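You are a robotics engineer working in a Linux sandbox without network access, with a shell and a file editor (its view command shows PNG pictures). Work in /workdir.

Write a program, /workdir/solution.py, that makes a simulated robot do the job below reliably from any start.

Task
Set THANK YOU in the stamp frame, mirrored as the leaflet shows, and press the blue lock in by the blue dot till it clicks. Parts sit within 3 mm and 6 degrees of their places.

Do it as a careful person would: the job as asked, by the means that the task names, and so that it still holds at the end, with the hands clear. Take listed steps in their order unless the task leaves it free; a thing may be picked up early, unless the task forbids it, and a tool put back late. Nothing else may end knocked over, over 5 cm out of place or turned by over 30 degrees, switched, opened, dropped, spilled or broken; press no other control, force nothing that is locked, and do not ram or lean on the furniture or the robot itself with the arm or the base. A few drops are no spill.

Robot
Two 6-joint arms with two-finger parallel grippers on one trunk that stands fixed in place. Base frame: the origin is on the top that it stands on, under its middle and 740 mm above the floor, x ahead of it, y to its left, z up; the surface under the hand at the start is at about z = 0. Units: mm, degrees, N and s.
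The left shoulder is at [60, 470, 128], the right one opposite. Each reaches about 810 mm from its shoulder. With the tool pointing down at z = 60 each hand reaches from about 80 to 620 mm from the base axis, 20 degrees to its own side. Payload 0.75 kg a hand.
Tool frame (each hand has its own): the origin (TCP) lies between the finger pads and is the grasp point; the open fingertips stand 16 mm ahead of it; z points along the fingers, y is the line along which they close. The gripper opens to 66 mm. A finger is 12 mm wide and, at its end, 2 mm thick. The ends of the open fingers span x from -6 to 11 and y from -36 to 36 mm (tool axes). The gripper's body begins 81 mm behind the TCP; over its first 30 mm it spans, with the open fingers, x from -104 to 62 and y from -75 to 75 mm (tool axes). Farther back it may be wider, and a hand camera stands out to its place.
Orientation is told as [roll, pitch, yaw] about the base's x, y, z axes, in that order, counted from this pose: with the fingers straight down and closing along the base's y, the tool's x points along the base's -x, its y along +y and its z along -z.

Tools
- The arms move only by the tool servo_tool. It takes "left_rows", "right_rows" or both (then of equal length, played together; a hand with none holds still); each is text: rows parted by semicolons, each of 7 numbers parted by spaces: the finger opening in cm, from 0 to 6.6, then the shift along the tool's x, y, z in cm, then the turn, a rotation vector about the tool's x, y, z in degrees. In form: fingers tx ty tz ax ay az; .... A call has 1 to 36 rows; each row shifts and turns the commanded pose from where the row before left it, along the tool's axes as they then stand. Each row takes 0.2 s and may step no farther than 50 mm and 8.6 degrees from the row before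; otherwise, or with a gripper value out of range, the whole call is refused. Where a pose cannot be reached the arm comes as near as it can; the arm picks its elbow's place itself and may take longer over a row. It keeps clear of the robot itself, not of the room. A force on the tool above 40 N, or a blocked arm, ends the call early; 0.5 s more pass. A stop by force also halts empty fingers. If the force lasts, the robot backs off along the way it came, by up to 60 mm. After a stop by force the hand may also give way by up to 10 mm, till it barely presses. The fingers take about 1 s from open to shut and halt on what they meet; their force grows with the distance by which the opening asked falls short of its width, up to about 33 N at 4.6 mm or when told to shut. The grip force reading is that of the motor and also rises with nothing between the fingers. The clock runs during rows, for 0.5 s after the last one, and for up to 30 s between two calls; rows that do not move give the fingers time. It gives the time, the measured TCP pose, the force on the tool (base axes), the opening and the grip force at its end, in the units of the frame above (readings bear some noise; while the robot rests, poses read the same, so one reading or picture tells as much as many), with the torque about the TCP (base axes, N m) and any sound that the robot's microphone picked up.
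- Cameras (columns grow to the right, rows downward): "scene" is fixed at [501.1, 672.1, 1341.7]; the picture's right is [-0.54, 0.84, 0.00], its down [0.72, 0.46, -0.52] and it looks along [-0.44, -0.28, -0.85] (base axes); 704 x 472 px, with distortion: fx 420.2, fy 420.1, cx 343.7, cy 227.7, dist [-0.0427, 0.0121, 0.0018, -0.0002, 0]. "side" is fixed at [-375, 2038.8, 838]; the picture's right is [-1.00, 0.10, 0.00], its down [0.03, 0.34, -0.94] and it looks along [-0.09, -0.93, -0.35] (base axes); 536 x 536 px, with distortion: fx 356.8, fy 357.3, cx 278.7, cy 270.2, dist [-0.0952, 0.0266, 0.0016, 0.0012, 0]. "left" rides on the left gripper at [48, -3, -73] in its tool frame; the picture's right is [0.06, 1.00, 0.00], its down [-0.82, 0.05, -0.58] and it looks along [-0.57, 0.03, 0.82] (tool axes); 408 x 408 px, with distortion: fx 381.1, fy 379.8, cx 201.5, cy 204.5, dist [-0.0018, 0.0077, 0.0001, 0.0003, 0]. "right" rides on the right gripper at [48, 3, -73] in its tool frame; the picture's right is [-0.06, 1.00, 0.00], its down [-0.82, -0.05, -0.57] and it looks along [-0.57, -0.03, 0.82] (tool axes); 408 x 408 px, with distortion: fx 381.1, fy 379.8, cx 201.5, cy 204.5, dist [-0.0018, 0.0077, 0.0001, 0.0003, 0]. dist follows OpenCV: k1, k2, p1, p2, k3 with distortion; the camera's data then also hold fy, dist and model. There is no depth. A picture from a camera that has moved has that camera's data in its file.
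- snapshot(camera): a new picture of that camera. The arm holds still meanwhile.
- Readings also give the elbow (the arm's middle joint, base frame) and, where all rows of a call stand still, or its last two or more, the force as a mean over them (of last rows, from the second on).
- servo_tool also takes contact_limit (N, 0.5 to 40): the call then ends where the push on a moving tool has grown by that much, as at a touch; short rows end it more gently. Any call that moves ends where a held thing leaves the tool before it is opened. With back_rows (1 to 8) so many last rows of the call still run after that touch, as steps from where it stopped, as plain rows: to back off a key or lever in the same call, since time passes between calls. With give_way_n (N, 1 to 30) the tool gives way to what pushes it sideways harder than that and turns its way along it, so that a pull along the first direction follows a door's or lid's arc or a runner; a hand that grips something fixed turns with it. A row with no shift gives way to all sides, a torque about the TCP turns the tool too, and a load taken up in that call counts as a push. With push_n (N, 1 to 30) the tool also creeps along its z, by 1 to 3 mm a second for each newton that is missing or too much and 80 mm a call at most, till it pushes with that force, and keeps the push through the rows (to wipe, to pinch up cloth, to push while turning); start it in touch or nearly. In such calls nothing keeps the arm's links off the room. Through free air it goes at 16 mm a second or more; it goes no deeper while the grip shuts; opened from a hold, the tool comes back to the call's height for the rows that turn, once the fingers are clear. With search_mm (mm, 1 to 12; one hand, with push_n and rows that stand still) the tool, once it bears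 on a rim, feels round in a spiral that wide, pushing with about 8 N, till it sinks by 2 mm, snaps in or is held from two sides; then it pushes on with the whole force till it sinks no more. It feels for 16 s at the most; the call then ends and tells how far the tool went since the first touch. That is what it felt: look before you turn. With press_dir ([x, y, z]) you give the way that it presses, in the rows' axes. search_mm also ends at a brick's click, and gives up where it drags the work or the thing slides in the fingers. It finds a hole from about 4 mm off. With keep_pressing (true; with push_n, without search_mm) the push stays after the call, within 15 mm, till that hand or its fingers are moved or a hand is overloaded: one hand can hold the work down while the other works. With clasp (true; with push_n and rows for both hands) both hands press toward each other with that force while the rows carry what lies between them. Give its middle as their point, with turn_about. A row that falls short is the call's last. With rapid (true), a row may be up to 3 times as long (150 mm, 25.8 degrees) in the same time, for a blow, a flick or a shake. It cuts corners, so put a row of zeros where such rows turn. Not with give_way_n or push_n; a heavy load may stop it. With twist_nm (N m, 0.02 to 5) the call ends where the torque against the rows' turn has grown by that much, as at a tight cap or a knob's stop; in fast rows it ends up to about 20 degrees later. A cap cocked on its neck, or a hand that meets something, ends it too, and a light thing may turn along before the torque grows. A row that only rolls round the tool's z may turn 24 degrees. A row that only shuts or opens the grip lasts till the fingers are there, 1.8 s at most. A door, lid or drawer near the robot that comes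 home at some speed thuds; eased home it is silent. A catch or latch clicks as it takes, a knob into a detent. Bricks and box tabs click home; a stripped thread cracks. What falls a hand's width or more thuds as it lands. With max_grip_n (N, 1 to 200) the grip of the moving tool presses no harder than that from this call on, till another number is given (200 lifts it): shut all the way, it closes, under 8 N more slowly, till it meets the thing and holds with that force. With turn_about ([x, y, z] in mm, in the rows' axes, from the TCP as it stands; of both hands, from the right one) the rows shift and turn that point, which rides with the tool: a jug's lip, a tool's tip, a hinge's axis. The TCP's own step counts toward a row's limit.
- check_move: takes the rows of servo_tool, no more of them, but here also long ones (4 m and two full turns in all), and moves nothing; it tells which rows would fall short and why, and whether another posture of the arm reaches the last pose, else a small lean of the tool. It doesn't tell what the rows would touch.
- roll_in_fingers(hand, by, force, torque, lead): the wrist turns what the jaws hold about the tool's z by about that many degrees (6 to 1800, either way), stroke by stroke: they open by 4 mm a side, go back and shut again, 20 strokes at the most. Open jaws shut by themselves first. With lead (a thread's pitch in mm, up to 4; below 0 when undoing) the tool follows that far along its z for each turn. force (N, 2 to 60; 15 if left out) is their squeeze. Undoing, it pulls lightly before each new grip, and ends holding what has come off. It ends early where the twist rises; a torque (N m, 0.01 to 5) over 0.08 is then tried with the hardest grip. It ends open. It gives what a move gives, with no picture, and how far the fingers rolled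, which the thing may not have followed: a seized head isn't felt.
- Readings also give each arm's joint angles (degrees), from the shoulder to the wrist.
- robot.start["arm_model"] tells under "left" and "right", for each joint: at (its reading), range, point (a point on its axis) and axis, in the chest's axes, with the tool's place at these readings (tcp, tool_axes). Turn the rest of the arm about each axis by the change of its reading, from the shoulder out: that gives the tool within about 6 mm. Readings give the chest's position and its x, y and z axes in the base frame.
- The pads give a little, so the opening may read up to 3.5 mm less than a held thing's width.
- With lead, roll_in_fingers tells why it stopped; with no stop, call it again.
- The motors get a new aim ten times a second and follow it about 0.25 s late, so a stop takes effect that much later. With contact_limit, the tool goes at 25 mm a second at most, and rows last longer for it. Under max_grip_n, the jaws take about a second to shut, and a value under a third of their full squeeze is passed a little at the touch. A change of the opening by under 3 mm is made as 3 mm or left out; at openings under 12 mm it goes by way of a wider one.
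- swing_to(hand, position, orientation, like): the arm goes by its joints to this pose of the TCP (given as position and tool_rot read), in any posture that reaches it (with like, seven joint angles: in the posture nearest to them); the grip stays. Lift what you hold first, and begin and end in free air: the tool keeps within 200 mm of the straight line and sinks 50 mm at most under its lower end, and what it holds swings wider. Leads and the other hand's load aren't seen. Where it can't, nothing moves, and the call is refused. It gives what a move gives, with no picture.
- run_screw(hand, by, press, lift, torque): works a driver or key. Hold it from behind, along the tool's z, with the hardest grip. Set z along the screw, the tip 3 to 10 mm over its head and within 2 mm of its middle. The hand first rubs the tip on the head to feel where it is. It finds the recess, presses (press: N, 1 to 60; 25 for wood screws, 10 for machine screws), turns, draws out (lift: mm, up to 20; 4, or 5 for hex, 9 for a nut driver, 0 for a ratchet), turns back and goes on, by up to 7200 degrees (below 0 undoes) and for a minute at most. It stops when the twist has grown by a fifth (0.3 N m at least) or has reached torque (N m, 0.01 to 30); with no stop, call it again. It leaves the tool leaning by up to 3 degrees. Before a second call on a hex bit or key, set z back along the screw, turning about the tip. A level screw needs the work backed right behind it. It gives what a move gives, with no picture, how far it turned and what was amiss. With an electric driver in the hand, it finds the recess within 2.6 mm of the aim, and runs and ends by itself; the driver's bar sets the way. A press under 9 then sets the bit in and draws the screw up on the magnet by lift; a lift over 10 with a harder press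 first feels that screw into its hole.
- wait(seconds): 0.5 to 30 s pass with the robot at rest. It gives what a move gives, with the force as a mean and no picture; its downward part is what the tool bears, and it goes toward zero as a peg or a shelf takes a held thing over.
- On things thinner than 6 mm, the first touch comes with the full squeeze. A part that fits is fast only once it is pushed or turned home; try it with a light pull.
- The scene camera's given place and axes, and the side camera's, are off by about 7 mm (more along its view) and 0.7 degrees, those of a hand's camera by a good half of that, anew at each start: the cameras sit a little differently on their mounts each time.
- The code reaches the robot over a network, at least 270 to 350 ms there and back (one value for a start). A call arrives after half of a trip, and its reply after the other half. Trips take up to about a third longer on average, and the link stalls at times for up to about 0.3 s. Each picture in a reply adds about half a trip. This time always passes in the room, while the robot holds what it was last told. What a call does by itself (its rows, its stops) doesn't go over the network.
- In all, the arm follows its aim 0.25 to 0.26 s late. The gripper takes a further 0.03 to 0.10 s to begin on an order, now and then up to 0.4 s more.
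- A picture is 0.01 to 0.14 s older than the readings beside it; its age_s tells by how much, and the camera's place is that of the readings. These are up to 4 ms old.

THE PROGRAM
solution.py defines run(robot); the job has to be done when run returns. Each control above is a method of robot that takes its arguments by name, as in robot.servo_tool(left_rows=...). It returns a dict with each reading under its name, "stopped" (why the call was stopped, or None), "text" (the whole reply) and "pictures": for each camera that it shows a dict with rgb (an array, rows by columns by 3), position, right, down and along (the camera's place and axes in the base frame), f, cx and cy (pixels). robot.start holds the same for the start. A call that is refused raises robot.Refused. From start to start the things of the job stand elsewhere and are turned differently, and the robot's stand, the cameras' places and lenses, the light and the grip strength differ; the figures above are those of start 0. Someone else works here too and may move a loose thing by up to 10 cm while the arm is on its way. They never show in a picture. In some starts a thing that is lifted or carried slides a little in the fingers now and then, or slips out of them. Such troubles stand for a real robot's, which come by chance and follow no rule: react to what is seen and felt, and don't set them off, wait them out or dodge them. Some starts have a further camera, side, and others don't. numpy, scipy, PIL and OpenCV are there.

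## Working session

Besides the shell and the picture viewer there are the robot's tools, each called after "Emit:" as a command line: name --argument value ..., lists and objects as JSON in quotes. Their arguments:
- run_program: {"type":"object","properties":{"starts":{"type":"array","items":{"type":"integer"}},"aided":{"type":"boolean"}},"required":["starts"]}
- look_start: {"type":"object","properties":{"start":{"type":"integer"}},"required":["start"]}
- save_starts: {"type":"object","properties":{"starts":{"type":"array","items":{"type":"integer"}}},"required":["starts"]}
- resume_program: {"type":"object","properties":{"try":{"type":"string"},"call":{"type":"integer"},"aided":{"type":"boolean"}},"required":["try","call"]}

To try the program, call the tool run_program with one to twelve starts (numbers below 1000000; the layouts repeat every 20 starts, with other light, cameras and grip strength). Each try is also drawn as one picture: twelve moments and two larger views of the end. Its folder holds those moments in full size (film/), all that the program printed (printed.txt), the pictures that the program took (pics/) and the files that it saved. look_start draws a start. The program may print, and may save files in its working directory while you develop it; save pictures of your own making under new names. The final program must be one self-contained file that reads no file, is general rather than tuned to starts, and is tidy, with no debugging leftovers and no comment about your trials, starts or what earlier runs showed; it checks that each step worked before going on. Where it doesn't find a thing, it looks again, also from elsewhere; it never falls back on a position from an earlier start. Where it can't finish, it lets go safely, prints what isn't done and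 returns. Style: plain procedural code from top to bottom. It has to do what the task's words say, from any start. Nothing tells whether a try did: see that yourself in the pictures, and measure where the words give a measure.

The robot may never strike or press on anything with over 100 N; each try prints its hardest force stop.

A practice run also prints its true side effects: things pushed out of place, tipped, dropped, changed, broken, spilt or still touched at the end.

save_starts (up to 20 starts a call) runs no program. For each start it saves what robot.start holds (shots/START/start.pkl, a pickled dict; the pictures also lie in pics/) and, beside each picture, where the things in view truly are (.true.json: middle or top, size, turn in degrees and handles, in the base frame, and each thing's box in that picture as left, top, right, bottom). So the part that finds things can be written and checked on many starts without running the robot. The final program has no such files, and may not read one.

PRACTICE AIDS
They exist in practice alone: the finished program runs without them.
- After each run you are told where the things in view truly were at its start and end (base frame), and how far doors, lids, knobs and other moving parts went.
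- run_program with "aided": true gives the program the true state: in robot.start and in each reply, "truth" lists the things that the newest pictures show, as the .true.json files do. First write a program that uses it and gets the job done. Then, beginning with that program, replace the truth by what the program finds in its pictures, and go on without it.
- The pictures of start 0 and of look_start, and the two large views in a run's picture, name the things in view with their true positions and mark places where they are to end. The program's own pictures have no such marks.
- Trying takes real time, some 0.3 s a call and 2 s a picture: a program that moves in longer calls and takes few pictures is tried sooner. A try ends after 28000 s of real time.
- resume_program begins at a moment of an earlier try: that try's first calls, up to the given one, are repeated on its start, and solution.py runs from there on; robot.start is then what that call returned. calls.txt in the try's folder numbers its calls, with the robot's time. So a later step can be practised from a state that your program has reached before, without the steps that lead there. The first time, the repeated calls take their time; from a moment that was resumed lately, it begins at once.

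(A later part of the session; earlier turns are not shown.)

```bash
cd /workdir && cat p1.py p2.py
```

```text
"""Sets THANK YOU in the stamp frame and presses the blue lock in.

The hand cameras do all the seeing. The arms are calibrated on the frame and its
board, the parts are found by fitting their edges, and each part is then stood
up or handed over as needed, lowered into the channel and slid up to the last.

Lengths are in mm and angles in radians. Poses are 4 x 4 matrices, singly or in
stacks. A part's x runs along the line of type, its y is the letter's up and its
z points out of the printing face. The frame's axes are those of a set letter.
"""
import functools
import itertools
from types import SimpleNamespace

import cv2
import numpy as np
from scipy.optimize import least_squares
from scipy.spatial.transform import Rotation

DEG = np.pi / 180
X, Y, Z = np.eye(3)
CORNERS = np.array(list(itertools.product([-0.5, 0.5], repeat=3)))
INNARDS = np.array(list(itertools.product([-0.4, -0.2, 0, 0.2, 0.4], repeat=3)))

# The parts, in the order in which they are set, starting away from the blue dot.
LINE = ['T', 'H', 'A', 'N', 'K', 'spacer', 'Y', 'O', 'U', 'lock']
LETTER_WIDTHS = dict(T=18, H=20, A=24, N=22, K=19, Y=23, O=25, U=21, E=17, L=16, W=30)
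SIZES = {name: np.array([width, 28.0, 33.0]) for name, width in LETTER_WIDTHS.items()}
SIZES.update(spacer=np.array([12.0, 28.0, 28.0]), lock=np.array([16.0, 28.0, 29.0]),
             unread=np.array([22.0, 28.0, 33.0]))
ARC = np.column_stack([np.cos(np.linspace(0, 2 * np.pi, 33)), np.sin(np.linspace(0, 2 * np.pi, 33))])
# The strokes of the mirrored letters, in a square from -1 to 1.
STROKES = dict(
    A=[[(-1, -1), (0, 1), (1, -1)], [(-0.67, -0.35), (0.67, -0.35)]],
    E=[[(-1, 1), (1, 1), (1, -1), (-1, -1)], [(1, 0), (-0.65, 0)]],
    H=[[(-1, 1), (-1, -1)], [(1, 1), (1, -1)], [(-1, 0), (1, 0)]],
    K=[[(1, 1), (1, -1)], [(-1, 1), (1, -0.2)], [(0.35, 0.19), (-1, -1)]],
    L=[[(1, 1), (1, -1), (-1, -1)]],
    N=[[(-1, 1), (-1, -1), (1, 1), (1, -1)]],
    O=[ARC],
    T=[[(-1, 1), (1, 1)], [(0, 1), (0, -1)]],
    U=[[(-1, 1), *(ARC[16:] * [1, 0.7] - [0, 0.3]), (1, 1)]],
    W=[[(-1, 1), (-0.5, -1), (0, 0.6), (0.5, -1), (1, 1)]],
    Y=[[(-1, 1), (0, 0), (1, 1)], [(0, 0), (0, -1)]])
INK_HEIGHT, INK_RELIEF = 18.6, 1.9
BEVEL = 0.25
BOARD_SIZE = np.array([540.0, 280.0, 12.0])
FRAME_SIZE = np.array([230.0, 52.0, 26.0])
LEAFLET_SIZE = np.array([590.0, 100.0, 300.0])
LEAFLET_LEAN = 33 * DEG
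CHANNEL_SIZE = np.array([201.2, 28.5, 14.5])
DOT_X = -108.9
BOARD_TOP = BOARD_SIZE[2]
FRAME_TOP = BOARD_TOP + FRAME_SIZE[2]
CHANNEL_FLOOR = FRAME_TOP - CHANNEL_SIZE[2]
PARTS_TOP = 58.0
ENTRY_GAP = 7.0
ENTRY_HEIGHT = CHANNEL_SIZE[2] + 4

# The arms.
SIDE = dict(left=1, right=-1)
UPPER_ARM, FOREARM, WRIST_TO_TCP = np.hypot(300, 60), 300.0, 200.0
ELBOW_KINK = np.arctan2(60, 300)
TOOL_DOWN = np.diag([-1.0, 1.0, -1.0, 1.0])
WIDE_OPEN = 66.0
FINGER_ROOM = 6.5
PAD_GIVE = 0.9
FINGERTIP = np.array([3.3, 0.0, 16.0])
# Cross-sections of a finger: the tool's z, its span in x, and its span in y beyond half the opening.
FINGER_SECTIONS = [(16, (-1.6, 8.3), (0, 2.1)), (-30, (-17.5, 18), (4.2, 20.4)), (-60, (-30, 27), (6, 27))]
# The gripper's rail, motor, camera and wrist, as opposite corners in the tool's axes.
HAND_BOXES = [((-32, -78, -104), (26, 78, -76)), ((-104, -24, -135), (-30, 24, -84)),
              ((36, -16, -100), (64, 16, -64)), ((-36, -32, -230), (36, 32, -104))]
PARKED = np.array([0, -15, 105, 0, 90, 0]) * DEG
JOINT_SLACK = np.array([0.8, 1.6, 1.4, 0.8, 0.9, 0.8]) * DEG


# ---------------------------------------------------------------- geometry

def make_pose(rotation=np.eye(3), position=(0, 0, 0)):
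    rotation, position = np.asarray(rotation, float), np.asarray(position, float)
    pose = np.zeros(np.broadcast_shapes(rotation.shape[:-2], position.shape[:-1]) + (4, 4))
    pose[..., :3, :3], pose[..., :3, 3], pose[..., 3, 3] = rotation, position, 1
    return pose


def shift(vector):
    return make_pose(position=vector)


def turn(axis, angle=1.0):
    """The pose that turns about an axis, or by a rotation vector."""
    vector = np.asarray(axis) * np.asarray(angle)[..., None]
    matrices = Rotation.from_rotvec(vector.reshape(-1, 3)).as_matrix()
    return make_pose(matrices.reshape(vector.shape + (3,)))


def invert(pose):
    back = np.swapaxes(pose[..., :3, :3], -1, -2)
    return make_pose(back, -(back @ pose[..., :3, 3:])[..., 0])


def carry(pose, points):
    """Points given in a pose's axes, in the axes that the pose is given in."""
    return points @ np.swapaxes(pose[..., :3, :3], -1, -2) + pose[..., None, :3, 3]


def nudge(pose, step):
    """A pose shifted and turned on the spot by six numbers in the base's axes."""
    rotation = turn(step[..., 3:6])[..., :3, :3] @ pose[..., :3, :3]
    return make_pose(rotation, pose[..., :3, 3] + step[..., :3])


def difference(pose, origin):
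    """The step that nudges origin to pose."""
    rotation = pose[..., :3, :3] @ np.swapaxes(origin[..., :3, :3], -1, -2)
    vector = Rotation.from_matrix(rotation.reshape(-1, 3, 3)).as_rotvec()
    return np.concatenate([pose[..., :3, 3] - origin[..., :3, 3],
                           vector.reshape(rotation.shape[:-1])], -1)


def length(vector):
    return np.linalg.norm(vector, axis=-1)


def unit(vector):
    return vector / (length(vector)[..., None] + 1e-12)


def ramp(value, low, high):
    """0 at low, 1 at high."""
    return np.clip((value - low) / (high - low), 0, 1)


def grid(*axes):
    return np.array(list(itertools.product(*axes)), float)


def box_distance(points, pose, size):
    """How far points lie outside a box; negative inside."""
    beyond = np.abs((points - pose[:3, 3]) @ pose[:3, :3]) - size / 2
    return length(np.maximum(beyond, 0)) + np.minimum(beyond.max(-1), 0)


def box_turns():
    """The turns that leave the spacer or the lock looking the same."""
    halves = [turn(Z, 0), turn(Z, np.pi), turn(X, np.pi), turn(Y, np.pi)]
    return np.array(halves + [half @ turn(X, np.pi / 2) for half in halves])


def nearest_turn(pose, turns, other):
    """Of the poses that the turns give, the one most like another."""
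    return (pose @ turns)[length(difference(pose @ turns, other)[:, 3:]).argmin()]


def slot(name):
    """A part's place in the frame's axes, with the line tight against the channel's far end."""
    before = sum(SIZES[other][0] for other in LINE[:LINE.index(name)])
    width, _, height = SIZES[name]
    return shift([CHANNEL_SIZE[0] / 2 - before - width / 2, 0, FRAME_SIZE[2] / 2 - CHANNEL_SIZE[2] + height / 2])


# ---------------------------------------------------------------- kinematics

def shoulder(hand):
    return np.array([60.0, 470.0 * SIDE[hand], 128.0])


def forward(hand, joints):
    swing, lift, elbow, twist, bend, roll = np.moveaxis(joints, -1, 0)
    upper = turn(Z, swing) @ turn(Y, lift + ELBOW_KINK)
    fore = turn(Z, swing) @ turn(Y, lift + elbow)
    tool = fore @ turn(Z, twist) @ turn(Y, bend) @ turn(Z, roll)
    tool[..., :3, 3] = (shoulder(hand) + UPPER_ARM * upper[..., :3, 2]
                        + FOREARM * fore[..., :3, 2] + WRIST_TO_TCP * tool[..., :3, 2])
    return tool


def inverse(hand, tool):
    """Joint angles with the elbow up; the arm is stretched where the pose is too far."""
    wrist = tool[..., :3, 3] - WRIST_TO_TCP * tool[..., :3, 2] - shoulder(hand)
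    cosine = (length(wrist) ** 2 - UPPER_ARM ** 2 - FOREARM ** 2) / (2 * UPPER_ARM * FOREARM)
    fold = np.arccos(np.clip(cosine, -1, 1))
    swing = np.arctan2(wrist[..., 1], wrist[..., 0])
    lift = (np.arctan2(length(wrist[..., :2]), wrist[..., 2])
            - np.arctan2(FOREARM * np.sin(fold), UPPER_ARM + FOREARM * np.cos(fold)))
    rest = turn(Y, -lift - fold) @ turn(Z, -swing) @ tool
    return np.stack([swing, lift - ELBOW_KINK, fold + ELBOW_KINK,
                     np.arctan2(rest[..., 1, 2], rest[..., 0, 2]),
                     np.arccos(np.clip(rest[..., 2, 2], -1, 1)),
                     np.arctan2(rest[..., 2, 1], -rest[..., 2, 0])], -1)


def gravity_loads(joints):
    """How gravity loads the shoulder, the elbow and the two joints after it, each on a scale of about 1."""
    _, lift, elbow, twist, bend, _ = np.moveaxis(joints, -1, 0)
    upper, fore = np.sin(lift + ELBOW_KINK), np.sin(lift + elbow)
    tool = np.cos(lift + elbow) * np.cos(twist) * np.sin(bend) + fore * np.cos(bend)
    return np.stack([0.6 * upper + 0.36 * fore + 0.1 * tool - 0.8, 0.9 * fore + 0.25 * tool - 0.8,
                     np.sin(twist) * np.sin(bend), tool], -1)


def joint_errors(joints, calibration):
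    """How far the joints truly stand from their readings: offsets, and sag under gravity."""
    errors = np.broadcast_to(calibration[:6], joints.shape).copy()
    errors[..., 1:5] += gravity_loads(joints) * calibration[6:10]
    return errors


def friction_band(joints):
    """Reading minus command lies in a band: its middle and half width. A joint turns only at the band's edge."""
    loads = gravity_loads(joints)
    middle = np.array([0, 1.44, 0.48, 0.07, -0.06, 0]) + loads[..., :1] * [0, 1.6, 0, 0, 0, 0] + loads[..., 3:] * [0, 0, 0, 0, 0.3, 0]
    half = np.array([0.17, 1.2, 0.48, 0.22, 0.19, 0.21]) + loads[..., :1] * [0, 0.7, 0, 0, 0, 0]
    return middle * DEG, half * DEG


def true_pose(arm, joints):
    return forward(arm.hand, joints + joint_errors(joints, arm.calibration))


def joints_for(arm, tool):
    joints = inverse(arm.hand, tool)
    return joints - joint_errors(joints - joint_errors(joints, arm.calibration), arm.calibration)


def nominal_mount(hand):
    side = SIDE[hand]
    return shift([47.8, -3 * side, -73.7]) @ turn(Z, (90 - 3.45 * side) * DEG) @ turn(X, -35.1 * DEG)


def camera_mount(arm):
    return nudge(nominal_mount(arm.hand), arm.calibration[10:])


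def strain(joints):
    """A cost that grows toward the limits of the joints and is infinite beyond them.
    With the arm stretched, the joints' friction reads as a force that can stop a move."""
    low = np.array([-120, -45, 26, -95, 15, -169]) * DEG
    high = np.array([120, 80, 140, 95, 119, 169]) * DEG
    margin = np.minimum(joints - low, high - joints) / (np.array([10, 10, 22, 50, 12, 15]) * DEG)
    stretched = ramp(joints[..., 2], 46 * DEG, 28 * DEG) ** 2
    return np.where((margin > 0).all(-1), (np.clip(1 - margin, 0, 1) ** 2).sum(-1) + 2.5 * stretched, np.inf)


# ---------------------------------------------------------------- clearance

def box_surface(low, high, spacing):
    low, high = np.array(low, float), np.array(high, float)
    points = grid(*[np.linspace(a, b, int((b - a) / spacing) + 2) for a, b in zip(low, high)])
    return points[((points == low) | (points == high)).any(1)]


def box_corners(boxes):
    return np.vstack([grid(*zip(low, high)) for low, high in boxes])


def finger_points(opening):
    points = []
    for side in (-1, 1):
        tip, middle, root = finger_corners(opening, side).reshape(3, 4, 3)
        rings = [tip + (middle - tip) * part for part in (0, 0.13, 0.27, 0.45, 0.7, 1)] + [(middle + root) / 2, root]
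        points += rings + [(ring[:2].mean(0), ring[2:].mean(0)) for ring in rings[2:]]
    return np.vstack(points)


@functools.cache
def finger_outline():
    """The fingertips as seen along the line on which they close."""
    tip, middle, _ = finger_corners(0, 1).reshape(3, 4, 3)[:, :2] * [1, 0, 1]
    return np.linspace(tip, middle, 31).reshape(-1, 3)


@functools.cache
def body_points():
    points = np.vstack([box_surface(low, high, 26) for low, high in HAND_BOXES[:3]])
    return np.vstack([points[points[:, 2] > -120], box_surface(*HAND_BOXES[3], 70)])


def slab(top):
    return shift([300, 0, top - 100]), np.array([3000, 3000, 200])


def leaflet_box(world):
    return world.leaflet @ shift(LEAFLET_SIZE * [0, 0.5, 0.5]), LEAFLET_SIZE


def frame_boxes(world):
    """The frame's four walls, its floor and its stops."""
    solids = [([0, side * 20.1, 0], [230, 11.8, 26]) for side in (-1, 1)] + [([side * 107.8, 0, 0], [14.4, 52, 26]) for side in (-1, 1)]
    solids += [([0, 0, -7.25], [230, 52, 11.5]), ([0, 0, -9], [252, 30, 8]), ([0, 0, -9], [30, 74, 8])]
    return [(world.frame @ shift(middle), np.array(size)) for middle, size in solids]


def line_boxes(world):
    return [(world.frame @ slot(name), SIZES[name]) for name in LINE[:world.count]]


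def part_boxes(world, skip=None):
    return [(thing.pose, thing.size) for thing in world.things if thing is not skip] + line_boxes(world)


def obstacles(world, skip=None):
    """The boxes that a hand keeps clear of, as poses and sizes. At first it stays high and near."""
    trunk = (shift([-20, 0, 500]), np.array([140, 140, 1000]))
    if world.leaflet is None:
        return [trunk, slab(90), (shift([1060, 0, 0]), np.array([1000, 2000, 1000]))]
    return [trunk, slab(0), leaflet_box(world), (world.board, BOARD_SIZE)] + frame_boxes(world) + part_boxes(world, skip)


def clearance(tools, points, boxes):
    """The least distance, up to 30 mm, from points that ride on each tool pose to the boxes."""
    middle = (points.min(0) + points.max(0)) / 2
    radius = length(points - middle).max()
    middles = carry(tools, middle[None])[:, 0]
    gaps = np.full(len(tools), 30.0)
    for pose, size in boxes:
        near = box_distance(middles, pose, size) < radius + 30
        if near.any():
            local = carry((invert(pose) @ tools[near]).astype(np.float32), points.astype(np.float32))
            beyond = np.abs(local) - (size / 2).astype(np.float32)
            gaps[near] = np.minimum(gaps[near], beyond.max(-1).min(-1))
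    return gaps


def hand_points(arm):
    """The gripper with whatever it holds."""
    points = [finger_points(arm.width), body_points()]
    if arm.held is not None:
        points.append(carry(arm.grip, CORNERS * arm.held.size))
    return np.vstack(points)


# ---------------------------------------------------------------- moving

def listen(world, reply):
    sounds = [line for line in reply['text'].splitlines() if line.startswith('heard')]
    world.clicked |= any('snap' in sound or 'click' in sound for sound in sounds)
    return reply


def closing_axis(grip):
    return np.abs(grip[1, :3]).argmax()


def holding(arm):
    return arm.held is not None and arm.width > arm.held.size[closing_axis(arm.grip)] - 5


def note_reply(world, reply):
    world.reply = listen(world, reply)
    for arm in world.arms:
        rotation = Rotation.from_euler('xyz', reply[arm.hand + '_tool_rot'], degrees=True).as_matrix()
        arm.reading = make_pose(rotation, reply[arm.hand + '_position']) @ TOOL_DOWN
        arm.joints = inverse(arm.hand, arm.reading)
        if holding(arm):
            world.last_seen[arm.held.name] = arm.reading @ arm.grip
        arm.width = float(np.clip(reply[arm.hand + '_gripper_width'], 0, WIDE_OPEN))


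def whereabouts(arm):
    """The tool's true pose. The skew is how its last picture's pose differed from its reading."""
    return true_pose(arm, inverse(arm.hand, nudge(arm.reading, arm.skew)))


def effort(hand, path):
    """How many rows each step of a path through joint space needs."""
    poses = forward(hand, path)
    steps = difference(poses[1:], poses[:-1])
    return np.maximum(length(steps[:, :3]) / 47, length(steps[:, 3:]) / (8.2 * DEG)) + 1e-6


def play(world, arm, commands, **options):
    """Runs through commanded joint angles, a row or more each. False if the robot ended the move early."""
    path = np.vstack([arm.command, commands])
    counts = np.ceil(effort(arm.hand, path)).astype(int)
    pieces = [np.linspace(start, end, count + 1)[1:] for start, end, count in zip(path, commands, counts)]
    poses = forward(arm.hand, np.vstack([arm.command, *pieces]))
    steps = difference(invert(poses[:-1]) @ poses[1:], np.eye(4)) / [10, 10, 10, DEG, DEG, DEG]
    rows = [' '.join(f'{value:.4f}' for value in [arm.opening / 10, *step]) for step in steps]
    for first in range(0, len(rows), 36):
        note_reply(world, world.robot.servo_tool(**{arm.hand + '_rows': ';'.join(rows[first:first + 36])}, **options))
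        if world.reply['stopped'] or 'out of reach' in world.reply['text']:
            arm.command, arm.rows = arm.joints, np.inf
            return False
    arm.command, arm.rows = commands[-1], arm.rows + len(rows)
    return True


def drive(world, arm, path):
    """Takes the readings along a path. Each joint is led across its friction band a row before it has to turn,
    and one that is stuck beyond the band keeps some of that further lead for its first few degrees."""
    path = np.vstack([arm.joints, path])
    middle, half = friction_band(path)
    lead = arm.command - arm.joints + middle[0]
    senses = [np.clip(lead / half[0], -1, 1)]
    stuck = np.clip(lead - senses[0] * half[0], -0.5 * DEG, 0.5 * DEG)
    for step in np.diff(path, axis=0):
        senses.append(np.clip(senses[-1] + step / (0.05 * DEG), -1, 1))
    senses = np.array(senses[1:] + senses[-1:])
    further = stuck * (stuck * senses > 0) * np.exp(-np.abs(path - path[0]) / (2 * DEG))
    return play(world, arm, path - middle + senses * half + further)


def set_fingers(world, arm, opening):
    arm.opening = opening
    play(world, arm, arm.command[None])


def swing(world, arm, joints):
    """Goes to joint angles by an absolute command. Rows are relative, so their errors add up until the next swing."""
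    tool = forward(arm.hand, joints)
    angles = Rotation.from_matrix((tool @ TOOL_DOWN)[:3, :3]).as_euler('xyz', degrees=True)
    try:
        note_reply(world, world.robot.swing_to(hand=arm.hand, position=tool[:3, 3].tolist(), orientation=angles.tolist(),
                                               like=list(world.reply[arm.hand + '_joint angles'])))
    except world.robot.Refused:
        return
    arm.command, arm.rows = (arm.joints, np.inf) if world.reply['stopped'] else (joints, 0)


def route(world, arm, goal):
    """A path through joint space to the goal, arched as high as it takes to stay clear of everything."""
    parts = np.linspace(0, 1, 61)[:, None]
    boxes, points, best = obstacles(world, arm.held) + [slab(PARTS_TOP)], hand_points(arm), None
    for lift, elbow in [(0, 0), (-5, 0), (-12, 6), (-22, 16), (-35, 35)]:
        arch = np.sqrt(np.abs(np.sin(np.pi * parts))) * np.array([0, lift, elbow, 0, 0, 0]) * DEG
        path = arm.joints + parts * (goal - arm.joints) + arch
        gaps = clearance(true_pose(arm, path), points, boxes)
        if best is None or gaps.min() > best[0]:
            best = gaps.min(), path
        if gaps.min() >= min(gaps[0], gaps[-1], 24) - 2:
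            break
    progress = np.r_[0, np.cumsum(1.08 * effort(arm.hand, best[1]))]
    pace = np.r_[0.5, np.ones(int(progress[-1])), 0.5, 0.15]
    marks = np.cumsum(pace) / pace.sum() * progress[-1]
    return np.column_stack([np.interp(marks, progress, angles) for angles in best[1].T])


def move_joints(world, arm, joints):
    """A move through free air, which begins by parking the other arm."""
    other = world.arms[arm is world.arms[0]]
    if np.abs(joints - PARKED).max() > 1e-6 and np.abs(other.joints - PARKED).max() > 8 * DEG:
        move_joints(world, other, PARKED)
    arm.skew = np.zeros(6)
    for _ in range(3):
        if arm.rows > 120:
            swing(world, arm, arm.joints - [0, 3 * DEG, 0, 0, 0, 0])
        if drive(world, arm, route(world, arm, joints)) and (np.abs(arm.joints - joints) < JOINT_SLACK).all():
            return
        arm.rows = np.inf


def travel(world, arm, tool):
    move_joints(world, arm, joints_for(arm, tool))


def glide(world, arm, tool, pace=8.0):
    """A straight move at a pace in mm a row."""
    here = whereabouts(arm)
    way = difference(tool, here)
    count = int(max(length(way[:3]) / pace, length(way[3:]) / (4 * DEG))) + 1
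    parts = np.cumsum(np.r_[np.ones(count), 0.3]) / (count + 0.3)
    readings = forward(arm.hand, joints_for(arm, nudge(here, way * parts[:, None])))
    return drive(world, arm, inverse(arm.hand, nudge(readings, -arm.skew)))


def tip_miss(arm, tool):
    """How the fingertips are shifted and turned from where a tool pose would put them, in the tool's axes."""
    return difference(invert(tool @ shift(FINGERTIP)) @ whereabouts(arm) @ shift(FINGERTIP), np.eye(4))


def place_tool(world, arm, tool, tolerances):
    """Glides to a pose and corrects what friction leaves over, until the fingertips are within
    tolerance along each of the tool's axes. False if something is in the way."""
    for _ in range(4):
        if not glide(world, arm, tool):
            return False
        miss = tip_miss(arm, tool)
        if length(miss[:3]) > 8:
            return False
        if (np.abs(miss) < [*tolerances, *[1.5 * DEG] * 3]).all():
            break
    return True


def rise(world, arm, direction=Z):
    """Draws the hand straight out until it and its load are above all the parts."""
    here = whereabouts(arm)
    way = (PARTS_TOP + 12 - carry(here, hand_points(arm))[:, 2].min()) / direction[2]
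    return way < 8 or glide(world, arm, shift(direction * way) @ here, pace=12)


def look(world, arm):
    shot = listen(world, world.robot.snapshot(camera=arm.hand))['pictures'][arm.hand]
    view = make_view(arm, shot, arm.width)
    arm.skew = difference(forward(arm.hand, view.joints), arm.reading)
    read_colours(view)
    return view
```

```bash
cd /workdir && cat p3.py p4.py
```

```text
# ---------------------------------------------------------------- pictures

def make_view(arm, shot, opening):
    """A picture with its joint angles, its colour channels and blurred copies for edge finding."""
    camera = make_pose(np.array([shot['right'], shot['down'], shot['along']]).T, shot['position'])
    rgb = shot['rgb'].astype(np.float32)
    red, green, blue = np.moveaxis(rgb, -1, 0)
    opponent = np.dstack([rgb.mean(2), 1.2 * (red - blue), 3 * (green - (red + blue) / 2)])
    logs = np.log(cv2.GaussianBlur(rgb, (0, 0), 1.0) + 6)
    tints = np.dstack([logs.mean(2), logs[..., 0] - logs[..., 2],
                       logs[..., 1] - (logs[..., 0] + logs[..., 2]) / 2])
    view = SimpleNamespace(arm=arm, opening=opening, shape=rgb.shape[:2], tints=tints,
                           glare=ramp(cv2.GaussianBlur(red, (0, 0), 1.0), 212, 232),
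                           joints=inverse(arm.hand, camera @ invert(nominal_mount(arm.hand))),
                           focal=np.array([shot['f'], shot.get('fy', shot['f'])]),
                           centre=np.array([shot['cx'], shot['cy']]),
                           sharp=cv2.GaussianBlur(opponent, (0, 0), 0.9),
                           soft=cv2.GaussianBlur(opponent, (0, 0), 1.8))
    aim_view(view)
    return view


def aim_view(view):
    """Places the view's camera by the arm's calibration and masks the fingers."""
    view.tool = true_pose(view.arm, view.joints)
    view.camera = view.tool @ camera_mount(view.arm)
    fingers = [carry(view.tool, finger_corners(view.opening, side)) for side in (-1, 1)]
    view.free = ~cover(view, fingers, 4)


def read_colours(view):
    """Maps of the materials, from the tints as they differ from the board's grey."""
    light, warmth, green = np.moveaxis(view.tints - view.arm.grey, -1, 0)
    plain = view.free & (warmth < 0.15) & (warmth > -0.5)
    view.light = light - np.median(light[plain if plain.sum() > 2000 else view.free])
    warmest = np.clip(cv2.dilate(warmth * view.free, np.ones((15, 15), np.uint8)), 0.22, 0.65)
    view.warm = ramp(warmth / np.minimum(warmest, 0.45), 0.3, 0.65) * ramp(green - 0.28 * warmest, 0.03, 0)
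    view.vivid = ramp(warmth, 0.2, 0.32)
    view.yellow = (warmth > 0.25) & (green > 0.3 * warmth) & (view.light > -0.8)
    view.wood = view.warm * ramp(green, 0.01, 0.05)
    view.pink = view.warm * ramp(view.light, -0.55, -0.3) * ramp(warmth, 0.65, 0.52)
    view.blue = ramp(warmth, -0.5, -0.8)
    view.white = ramp(np.abs(warmth), 0.3, 0.18)
    view.grey = ramp(warmth, -0.24, -0.12) * ramp(warmth, 0.35, 0.2)


def seen_from(view, pose):
    """The same view in the axes of a pose."""
    return SimpleNamespace(**{**vars(view), 'camera': invert(pose) @ view.camera})


def project(view, points):
    local = (points - view.camera[:3, 3]) @ view.camera[:3, :3]
    return local[..., :2] / np.maximum(local[..., 2:], 1) * view.focal + view.centre


def backproject(view, pixels, height):
    rays = np.concatenate([(pixels - view.centre) / view.focal, np.ones_like(pixels[..., :1])], -1)
    rays = rays @ view.camera[:3, :3].T
    return view.camera[:3, 3] + rays * (height - view.camera[2, 3]) / np.minimum(rays[..., 2:], -0.05)


def disc(radius):
    return cv2.getStructuringElement(cv2.MORPH_ELLIPSE, (2 * round(radius) + 1,) * 2)


def cover(view, solids, margin):
    """The pixels that convex solids, given by their corners, cover. They are cut off just before the lens."""
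    mask = np.zeros(view.shape, np.uint8)
    for corners in solids:
        ahead = (corners - view.camera[:3, 3]) @ view.camera[:3, 2:3] - 12
        front = ahead[:, 0] > 0
        if front.any():
            parts = ahead[front, None] / (ahead[front, None] - ahead[~front])
            cuts = corners[front, None] + parts * (corners[~front] - corners[front, None])
            pixels = project(view, np.vstack([corners[front], cuts.reshape(-1, 3)]))
            cv2.fillConvexPoly(mask, cv2.convexHull(np.round(pixels.clip(-30000, 30000)).astype(np.int32)), 1)
    return cv2.dilate(mask, disc(margin)) > 0


def depth_map(view, boxes):
    """How far the view reaches in each pixel before it meets a box or a finger."""
    depth = np.where(view.free, 5000, 0).astype(np.float32)
    for pose, size in boxes:
        rows, columns = np.nonzero(cover(view, [carry(pose, CORNERS * size)], 0))
        eye = invert(pose) @ view.camera
        rays = np.column_stack([(np.column_stack([columns, rows]) - view.centre) / view.focal, np.ones(len(rows))])
        rays = rays @ eye[:3, :3].T + 1e-9
        entry = ((-np.sign(rays) * size / 2 - eye[:3, 3]) / rays).max(1)
        depth[rows, columns] = np.minimum(depth[rows, columns], entry)
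    return cv2.erode(depth, np.ones((3, 3), np.uint8))


def in_sight(view, depth, points):
    reach = sample(depth, project(view, points), cv2.BORDER_CONSTANT, cv2.INTER_NEAREST)
    distance = (points - view.camera[:3, 3]) @ view.camera[:3, 2]
    return (distance > 10) & (distance < reach + 5)


def sample(image, pixels, border=cv2.BORDER_REPLICATE, method=cv2.INTER_LINEAR):
    rows = pixels.reshape(len(pixels), -1, 2).astype(np.float32)
    values = cv2.remap(image.astype(np.float32, copy=False), rows, None, method, borderMode=border)
    return values.reshape(pixels.shape[:-1] + image.shape[2:])


def inside(mask, pixels):
    return sample(mask, pixels, cv2.BORDER_CONSTANT) > 0.5


# ---------------------------------------------------------------- edge models

def edge_line(start, end, spacing, faces, outward, contrast=0):
    """Samples along an edge. Each holds its point, its stretch of the edge, the normals of the two faces that
    meet there, the way out of the material, 1 where the material is the darker side, and its relief."""
    start, end = np.asarray(start, float), np.asarray(end, float)
    count = max(1, round(length(end - start) / spacing))
    step = (end - start) / count
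    return [[start + (k + 0.5) * step, step, *faces, outward, [contrast, 0, 0]] for k in range(count)]


def box_edges(size, spacing, bevel=0.0):
    edges = []
    for axis, first, second in itertools.product(range(3), (-1, 1), (-1, 1)):
        along, one, other = np.roll(np.eye(3), -axis, 0) * [[1], [first], [second]]
        middle, half = (one + other) * (size / 2 - bevel), along * (size / 2 - 1)
        edges += edge_line(middle - half, middle + half, spacing, (one, other), one + other)
    return edges


def loop_edges(points, height, spacing):
    """The edges of a flat marking whose outline runs anticlockwise."""
    points = np.column_stack([points, np.full(len(points), height)])
    return [edge for start, end in zip(points, np.roll(points, -1, 0))
            for edge in edge_line(start, end, spacing, (Z, Z), np.cross(end - start, Z))]


def frame_edges():
    angles = np.linspace(0, 2 * np.pi, 10, endpoint=False)
    dot = np.column_stack([DOT_X + 3.7 * np.cos(angles), 3.7 * np.sin(angles)])
    mouth = np.array([[1, 1], [-1, 1], [-1, -1], [1, -1]]) * [102.1, 15.6]
    top = FRAME_SIZE[2] / 2
    return np.array(box_edges(FRAME_SIZE, 5) + loop_edges(dot, top, 5) + loop_edges(mouth, top, 7))


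@functools.cache
def ink_picture(letter):
    """A letter's face at 8 pixels a mm, with y growing along the rows."""
    picture = np.zeros((257, 257), np.uint8)
    for stroke in STROKES[letter]:
        points = np.array(stroke) * [LETTER_WIDTHS[letter] / 2 - 4.1, 9.55] * 8 + 128
        cv2.polylines(picture, [np.round(points).astype(np.int32)], False, 1, 25)
    return picture


@functools.cache
def part_edges(name, spacing):
    edges = box_edges(SIZES[name], spacing, BEVEL)
    if name in STROKES:
        for contour in cv2.findContours(ink_picture(name), cv2.RETR_LIST, cv2.CHAIN_APPROX_NONE)[0]:
            outline = np.column_stack([(contour[::-1, 0] - 128) / 8, np.full(len(contour), INK_HEIGHT)])
            along = unit(np.roll(outline, -4, 0) - np.roll(outline, 4, 0)) * spacing / 2
            edges += [[point, step, Z, Z, np.cross(step, Z), [1, INK_RELIEF, 0]]
                      for point, step in list(zip(outline, along))[::4 * spacing]]
    return np.array(edges)


def finger_corners(opening, side):
    """The corners of a finger's cross-sections in the tool's axes, from the tip back."""
    corners = [[x, y + opening / 2, z] for z, xs, ys in FINGER_SECTIONS for y in ys for x in xs]
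    return np.array(corners) * [1, side, 1]


def finger_edges(opening):
    edges = []
    for side in (-1, 1):
        corners = finger_corners(opening, side)
        for start, end, part, outward in [(0, 1, 1, -side * Y), (0, 4, 0.6, -side * Y), (3, 7, 0.4, X)]:
            end = corners[start] + part * (corners[end] - corners[start])
            edges += edge_line(corners[start], end, 1.2, (-Z, -Z), outward, 1)
    return np.array(edges)


# ---------------------------------------------------------------- edge fitting

def match_edges(view, edges, poses, stretch, reach, depth, material):
    """Looks across each edge sample of each pose for the picture's edge, about reach pixels away.
    Gives its offset, how sure it is, the sample's weight and how the offset follows the pose."""
    point, along, one, other, outward, contrast = np.moveaxis(edges, 1, 0)
    axes = np.swapaxes(poses[:, :3, :3], 1, 2)
    local = point * np.column_stack([stretch, np.ones((len(poses), 2))])[:, None]
    ray = (axes @ (view.camera[:3, 3] - poses[:, :3, 3])[..., None])[:, None, :, 0] - local
    local = local - Z * (contrast[:, 1] * ((ray * outward).sum(-1) > 0))[..., None]
    distance = length(ray)
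    facing = np.stack([(ray * one).sum(-1), (ray * other).sum(-1)]) / distance
    outline = facing.min(0) < 0
    plane = np.cross(ray, along)
    plane = plane * np.sign((plane * outward).sum(-1))[..., None] @ axes
    arm = local @ axes
    points = arm + poses[:, None, :3, 3]
    pixels = project(view, points)
    across = plane @ view.camera[:3, :2]
    scale = view.focal.mean() / np.maximum((points - view.camera[:3, 3]) @ view.camera[:3, 2], 1)
    gradient = unit(plane) * (scale * length(plane) / (length(across) + 1e-9))[..., None]
    slope = np.concatenate([gradient, np.cross(arm, gradient),
                            ((gradient * axes[:, None, 0]).sum(-1) * point[:, 0])[..., None]], -1)
    weight = scale * length(plane) / distance * in_sight(view, depth, points)
    weight *= np.where(outline, facing.max(0) > 0, 0.6 * ramp(facing.min(0) - 0.08 * contrast[:, 1], 0.1, 0.3))

    pitch = max(0.8, reach / 3)
    offsets = np.arange(-8, 9) * pitch if reach > 1.3 else np.arange(-5, 6) * pitch
    line = pixels[:, :, None] + unit(across)[:, :, None] * offsets[:, None]
    colours = sample(view.soft if pitch > 1.5 else view.sharp, line)
    change = colours[:, :, 2:] - colours[:, :, :-2]
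    strength = length(change) / (colours[..., 0].mean(-1, keepdims=True) + 25) / np.sqrt(pitch)
    before, peak, after = strength[..., :-2], strength[..., 1:-1], strength[..., 2:]
    sure = peak ** 2 / (peak ** 2 + 0.08 ** 2) * (peak >= before) * (peak > after)
    sure *= (contrast[:, :1] == 0) | (change[:, :, 1:-1, 0] > 0)
    if material is not None:
        within = sample(material, line)
        mirroring = ramp(facing.max(0), 0.4, 0.3)[..., None]
        sure *= np.where(outline[..., None], np.maximum(within[..., :-4], mirroring) * ramp(within[..., 4:], 1.15, 0.75), 1)
    offset = offsets[2:-2] + pitch * np.clip((after - before) / (4 * peak - 2 * before - 2 * after + 1e-9), -0.5, 0.5)
    best = (sure * np.exp(-0.5 * (offset / reach) ** 2)).argmax(-1)[..., None]
    return np.take_along_axis(offset, best, -1)[..., 0], np.take_along_axis(sure, best, -1)[..., 0], weight, slope


def fit_edges(view, edges, starts, spread, reaches, depth, material=None, stretch=None):
    """Pulls each starting pose onto the picture's edges, within a spread of shift, turn and stretch.
    The score tells how much of the edges in view was found, and seen how many pixels that is."""
    poses = starts
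    stretch = first_stretch = np.ones(len(starts)) if stretch is None else stretch
    prior = 1 / np.maximum(spread, 1e-5) ** 2 * np.ones((len(starts), 7))
    for reach in reaches:
        offset, sure, weight, slope = match_edges(view, edges, poses, stretch, reach, depth, material)
        moved = np.column_stack([difference(poses, starts), stretch - first_stretch])
        step = np.zeros_like(moved)
        for width in (2 * reach, 0.7 * reach):
            miss = offset - (slope @ step[..., None])[..., 0]
            trust = 0.2 * weight * sure / (1 + (miss / width) ** 2) ** 2 / reach ** 2
            weighted = np.swapaxes(slope * trust[..., None], 1, 2)
            information = weighted @ slope
            step = np.linalg.solve(information + prior[:, None] * np.eye(7),
                                   weighted @ offset[..., None] - (prior * moved)[..., None])[..., 0]
        poses, stretch = nudge(poses, step), stretch + step[:, 6]
    miss = offset - (slope @ step[..., None])[..., 0]
    seen = weight.sum(1)
    score = (weight * sure * np.exp(-0.5 * (miss / reaches[-1]) ** 2)).sum(1) / (seen + 10)
    return SimpleNamespace(poses=poses, stretch=stretch, score=score, seen=seen, information=information)


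# ---------------------------------------------------------------- viewpoints

def viewpoint(world, arms, target, distance, direction=Z, roll=None, leeway=20 * DEG):
    """The arm and tool pose that best see a point from about a direction, and from a distance or somewhat farther."""
    angles = grid([0, 12, 24, 36, 48, 60], np.arange(0, 360, 30))[11:] * DEG
    tilts = turn(Z, angles[:, 1]) @ turn(Y, angles[:, 0]) @ turn(Z, -angles[:, 1])
    off = np.arccos(np.clip(tilts[:, :3, 2] @ unit(np.asarray(direction, float)), -1, 1))
    tilts, off = tilts[off < 2.5 * leeway], off[off < 2.5 * leeway]
    spins, farther = grid(np.arange(0, 360, 20) * DEG, [1, 1.2, 1.45]).T
    stands = turn(Z, spins) @ shift(Z * distance * farther[:, None]) @ turn(X, np.pi)
    cameras = (shift(target) @ tilts[:, None] @ stands).reshape(-1, 4, 4)
    sight_cost = ((off[:, None] / leeway) ** 2 + 5 * (farther - 1)).ravel()
    points = np.vstack([finger_points(WIDE_OPEN), body_points()])
    options = []
    for arm in arms:
        tools = cameras @ invert(camera_mount(arm))
        joints = joints_for(arm, tools)
        cost = strain(joints) + sight_cost + 1.0 * (np.abs(arm.joints - PARKED).max() < 8 * DEG)
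        cost += 0.3 * np.abs(joints - arm.joints).max(1) if roll is None else 3 * np.abs(joints[:, 5] - roll)
        cost[(tools[:, 2, :3] @ points.T).min(1) + tools[:, 2, 3] < PARTS_TOP + 14] = np.inf
        order = np.argsort(cost)[:min(300, np.isfinite(cost).sum())]
        order = order[clearance(tools[order], points, obstacles(world)) > 14]
        options += [(cost[k], arm, tools[k]) for k in order[:1]]
    return min(options, key=lambda option: option[0])[1:] if options else None


def look_at(world, arms, target, distance, **wishes):
    """Takes a picture of a point. None if no camera can get there."""
    found = viewpoint(world, arms, target, distance, **wishes)
    if found is None:
        return None
    found[0].opening = WIDE_OPEN
    travel(world, *found)
    return look(world, found[0])


# ---------------------------------------------------------------- calibration

def landmark_poses(values):
    """The frame and the board, from their x, y and heading."""
    heights = BOARD_TOP + FRAME_SIZE[2] / 2, BOARD_TOP / 2
    return [shift([x, y, z]) @ turn(Z, heading) for (x, y, heading), z in zip(values[32:].reshape(2, 3), heights)]


def predict_sightings(world, values, sightings):
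    """Where landmarks would have been measured, were the calibration's values the true ones."""
    places, predicted = landmark_poses(values), np.zeros((len(sightings), 4, 4))
    for index, arm in enumerate(world.arms):
        mine = [k for k, sighting in enumerate(sightings) if sighting.hand == arm.hand]
        if mine:
            trial = SimpleNamespace(hand=arm.hand, calibration=values[16 * index:16 * index + 16])
            tools = true_pose(trial, np.array([sightings[k].joints for k in mine]))
            landmarks = np.array([[*places, tool][sightings[k].landmark] for k, tool in zip(mine, tools)])
            cameras = np.array([sightings[k].camera for k in mine])
            predicted[mine] = cameras @ invert(tools @ camera_mount(trial)) @ landmarks
    return predicted


def solve_calibration(world):
    """Fits both arms' joint errors and camera mounts, and the places of frame and board, to all sightings."""
    arm_spread = np.r_[np.array([1.3, 1.3, 1.3, 3, 3, 3, 1, 0.8, 0.7, 0.5]) * DEG, 3, 3, 4.5, [0.3 * DEG] * 3]
    measured = np.array([sighting.pose for sighting in world.sightings])
    roots = np.array([sighting.root for sighting in world.sightings])

    def misses(values):
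        errors = (roots @ difference(predict_sightings(world, values, world.sightings), measured)[..., None])[..., 0]
        errors /= (1 + (errors ** 2).sum(1, keepdims=True) / 16) ** 0.25
        frame, board = landmark_poses(values)
        seat = difference(invert(board) @ frame, shift(-75 * Y) @ turn(Z, world.frame_turn))[[0, 1, 5]] / [5, 5, 2 * DEG]
        return np.r_[errors.ravel(), values[:32] / np.tile(arm_spread, 2), seat]

    scale = np.r_[arm_spread, arm_spread, [10, 10, 2 * DEG] * 2]
    solution = least_squares(misses, world.values, x_scale=scale, max_nfev=15, ftol=1e-4)
    world.values = solution.x
    world.covariance = np.linalg.inv(solution.jac.T @ solution.jac + np.diag(0.01 / scale ** 2))
    world.frame, world.board = landmark_poses(world.values)
    for index, arm in enumerate(world.arms):
        arm.calibration = world.values[16 * index:16 * index + 16]


def add_sighting(world, view, landmark, fit, best):
    """Keeps a measured pose of the frame (0), the board (1) or the fingers (2), with its certainty."""
    information = fit.information[best][:6, :6]
    play_in_arm = np.diag(np.r_[[0.5] * 3, [0.1 * DEG] * 3] ** 2) * (0.2 if landmark == 2 else 1)
    values, vectors = np.linalg.eigh(np.linalg.solve(np.eye(6) + information @ play_in_arm, information))
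    world.sightings.append(SimpleNamespace(hand=view.arm.hand, joints=view.joints, camera=view.camera, landmark=landmark,
                                           pose=fit.poses[best], root=np.sqrt(np.maximum(values, 0))[:, None] * vectors.T))


def sight_fingers(world, view):
    starts = view.tool @ shift(grid([-5, 0, 5], [-5, 0, 5], [-8, -3, 3, 8]))
    spread = np.r_[6, 6, 6, [0.4 * DEG] * 3, 0]
    fit = fit_edges(view, finger_edges(view.opening), starts, spread, [10, 7, 5, 3, 2, 1, 1], np.full(view.shape, 5000.0))
    if fit.score.max() > 0.75:
        add_sighting(world, view, 2, fit, fit.score.argmax())


def sight_landmark(world, view, landmark):
    """Finds the frame or the board about where the calibration so far expects it, and improves that."""
    sighting = SimpleNamespace(hand=view.arm.hand, joints=view.joints, camera=view.camera, landmark=landmark)
    draws = world.random.multivariate_normal(world.values, 2 * world.covariance, 80, method='cholesky')
    starts = np.vstack([predict_sightings(world, values, [sighting]) for values in [world.values, *draws]])
    spread = np.r_[difference(starts, starts[0]).std(0) + np.r_[[2] * 3, [0.5 * DEG] * 3], 0]
    edges, material = (frame_edges(), view.warm) if landmark == 0 else (np.array(box_edges(BOARD_SIZE, 12)), view.grey)
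    fit = fit_edges(view, edges, starts, spread, [10, 7, 5, 3, 2, 1.3, 1, 1], depth_map(view, []), material)
    best = (fit.score * np.sqrt(fit.seen)).argmax()
    if fit.score[best] < (0.4, 0.3)[landmark] or fit.seen[best] < 150:
        return False
    add_sighting(world, view, landmark, fit, best)
    solve_calibration(world)
    aim_view(view)
    return True


def learn_grey(world, view):
    board = cover(view, [carry(world.board, CORNERS * BOARD_SIZE * [0.95, 0.9, 1])], 0) & view.free & (view.warm < 0.5)
    if board.sum() > 20000:
        view.arm.greys.append(np.median(view.tints[board], 0))
        view.arm.grey = np.median(view.arm.greys, 0)
        read_colours(view)


def detect_frame(view):
    """The fit of a long brown box with a blue dot at one end, and the best pose's index, or None."""
    brown = (view.warm > 0.5) & (view.light < -0.15) & (view.wood < 0.5) & view.free
    spots = grid(*[np.arange(6, side, 12) for side in view.shape[::-1]])
    spots = backproject(view, spots[inside(brown, spots)], FRAME_TOP) - Z * FRAME_SIZE[2] / 2
    if not len(spots):
        return None
    poses = (shift(spots)[:, None] @ turn(Z, np.arange(0, 180, 6) * DEG)).reshape(-1, 4, 4)[:30000]
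    within = sample(brown, project(view, carry(poses, grid(np.linspace(-105, 105, 11), [-16, 16], [13])))).mean(1)
    around = sample(brown, project(view, carry(poses, np.vstack([grid(np.linspace(-100, 100, 5), [-45, 45], [0]),
                                                                 grid([-132, 132], [-15, 15], [0])])))).mean(1)
    starts = poses[np.argsort(around - within)[:60]]
    starts = np.vstack([starts, starts @ turn(Z, np.pi)])
    spread = np.r_[20, 20, 15, 4 * DEG, 4 * DEG, 10 * DEG, 0]
    fit = fit_edges(view, frame_edges(), starts, spread, [10, 7, 5, 3, 2, 1.3, 1, 1], depth_map(view, []), view.warm)
    dots = sample(view.blue, project(view, carry(fit.poses, np.array([[DOT_X, 0, FRAME_SIZE[2] / 2]]))))[:, 0]
    merit = fit.score * (dots > 0.2) * (fit.seen > 350)
    return (fit, merit.argmax()) if merit.max() > 0.4 else None


def find_frame(world):
    """Searches the table from high up for the frame, and starts the calibration from it."""
    for x, y in grid([300, 400, 200], [0, 120, -120, 240, -240]):
        view = look_at(world, world.arms[:1] if y >= 0 else world.arms[1:], [x, y, 0], 340)
        if view is None:
            continue
        view.arm.grey = np.median(view.tints[view.free], 0)
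        read_colours(view)
        found = detect_frame(view)
        if found:
            frame = found[0].poses[found[1]]
            heading = np.arctan2(frame[1, 0], frame[0, 0])
            world.frame_turn = 0 if frame[0, 1] > 0 else np.pi
            board = frame @ turn(Z, world.frame_turn) @ shift(75 * Y)
            world.values = np.r_[np.zeros(32), frame[:2, 3], heading, board[:2, 3], heading + world.frame_turn]
            world.sightings = []
            add_sighting(world, view, 0, *found)
            solve_calibration(world)
            return True
    return False


def calibrate(world):
    """Each camera looks at the frame with the wrist turned many ways. False if it was mostly not seen."""
    for arm in world.arms:
        seen, side = 0, SIDE[arm.hand]
        for roll, along, lean in [(0, 0, (0, 0)), (-70, 40, (-1, 0)), (-140, 0, (0, 1)), (-30, 60, (1, 1)),
                                  (40, -20, (-1, 1)), (90, 60, (0, -1)), (150, 10, (-1, 1))]:
            target = world.frame[:3, 3] + Y * along * side
            direction = [0.55 * lean[0], 0.55 * lean[1] * side, 1]
            view = look_at(world, [arm], target, 220 if seen > 1 else 290, direction=direction, roll=roll * side * DEG)
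            if view is None:
                continue
            learn_grey(world, view)
            sight_fingers(world, view)
            if sight_landmark(world, view, 0):
                seen += 1
                if seen > 1:
                    sight_landmark(world, view, 1)
        if seen < 4:
            return False
    return True
```

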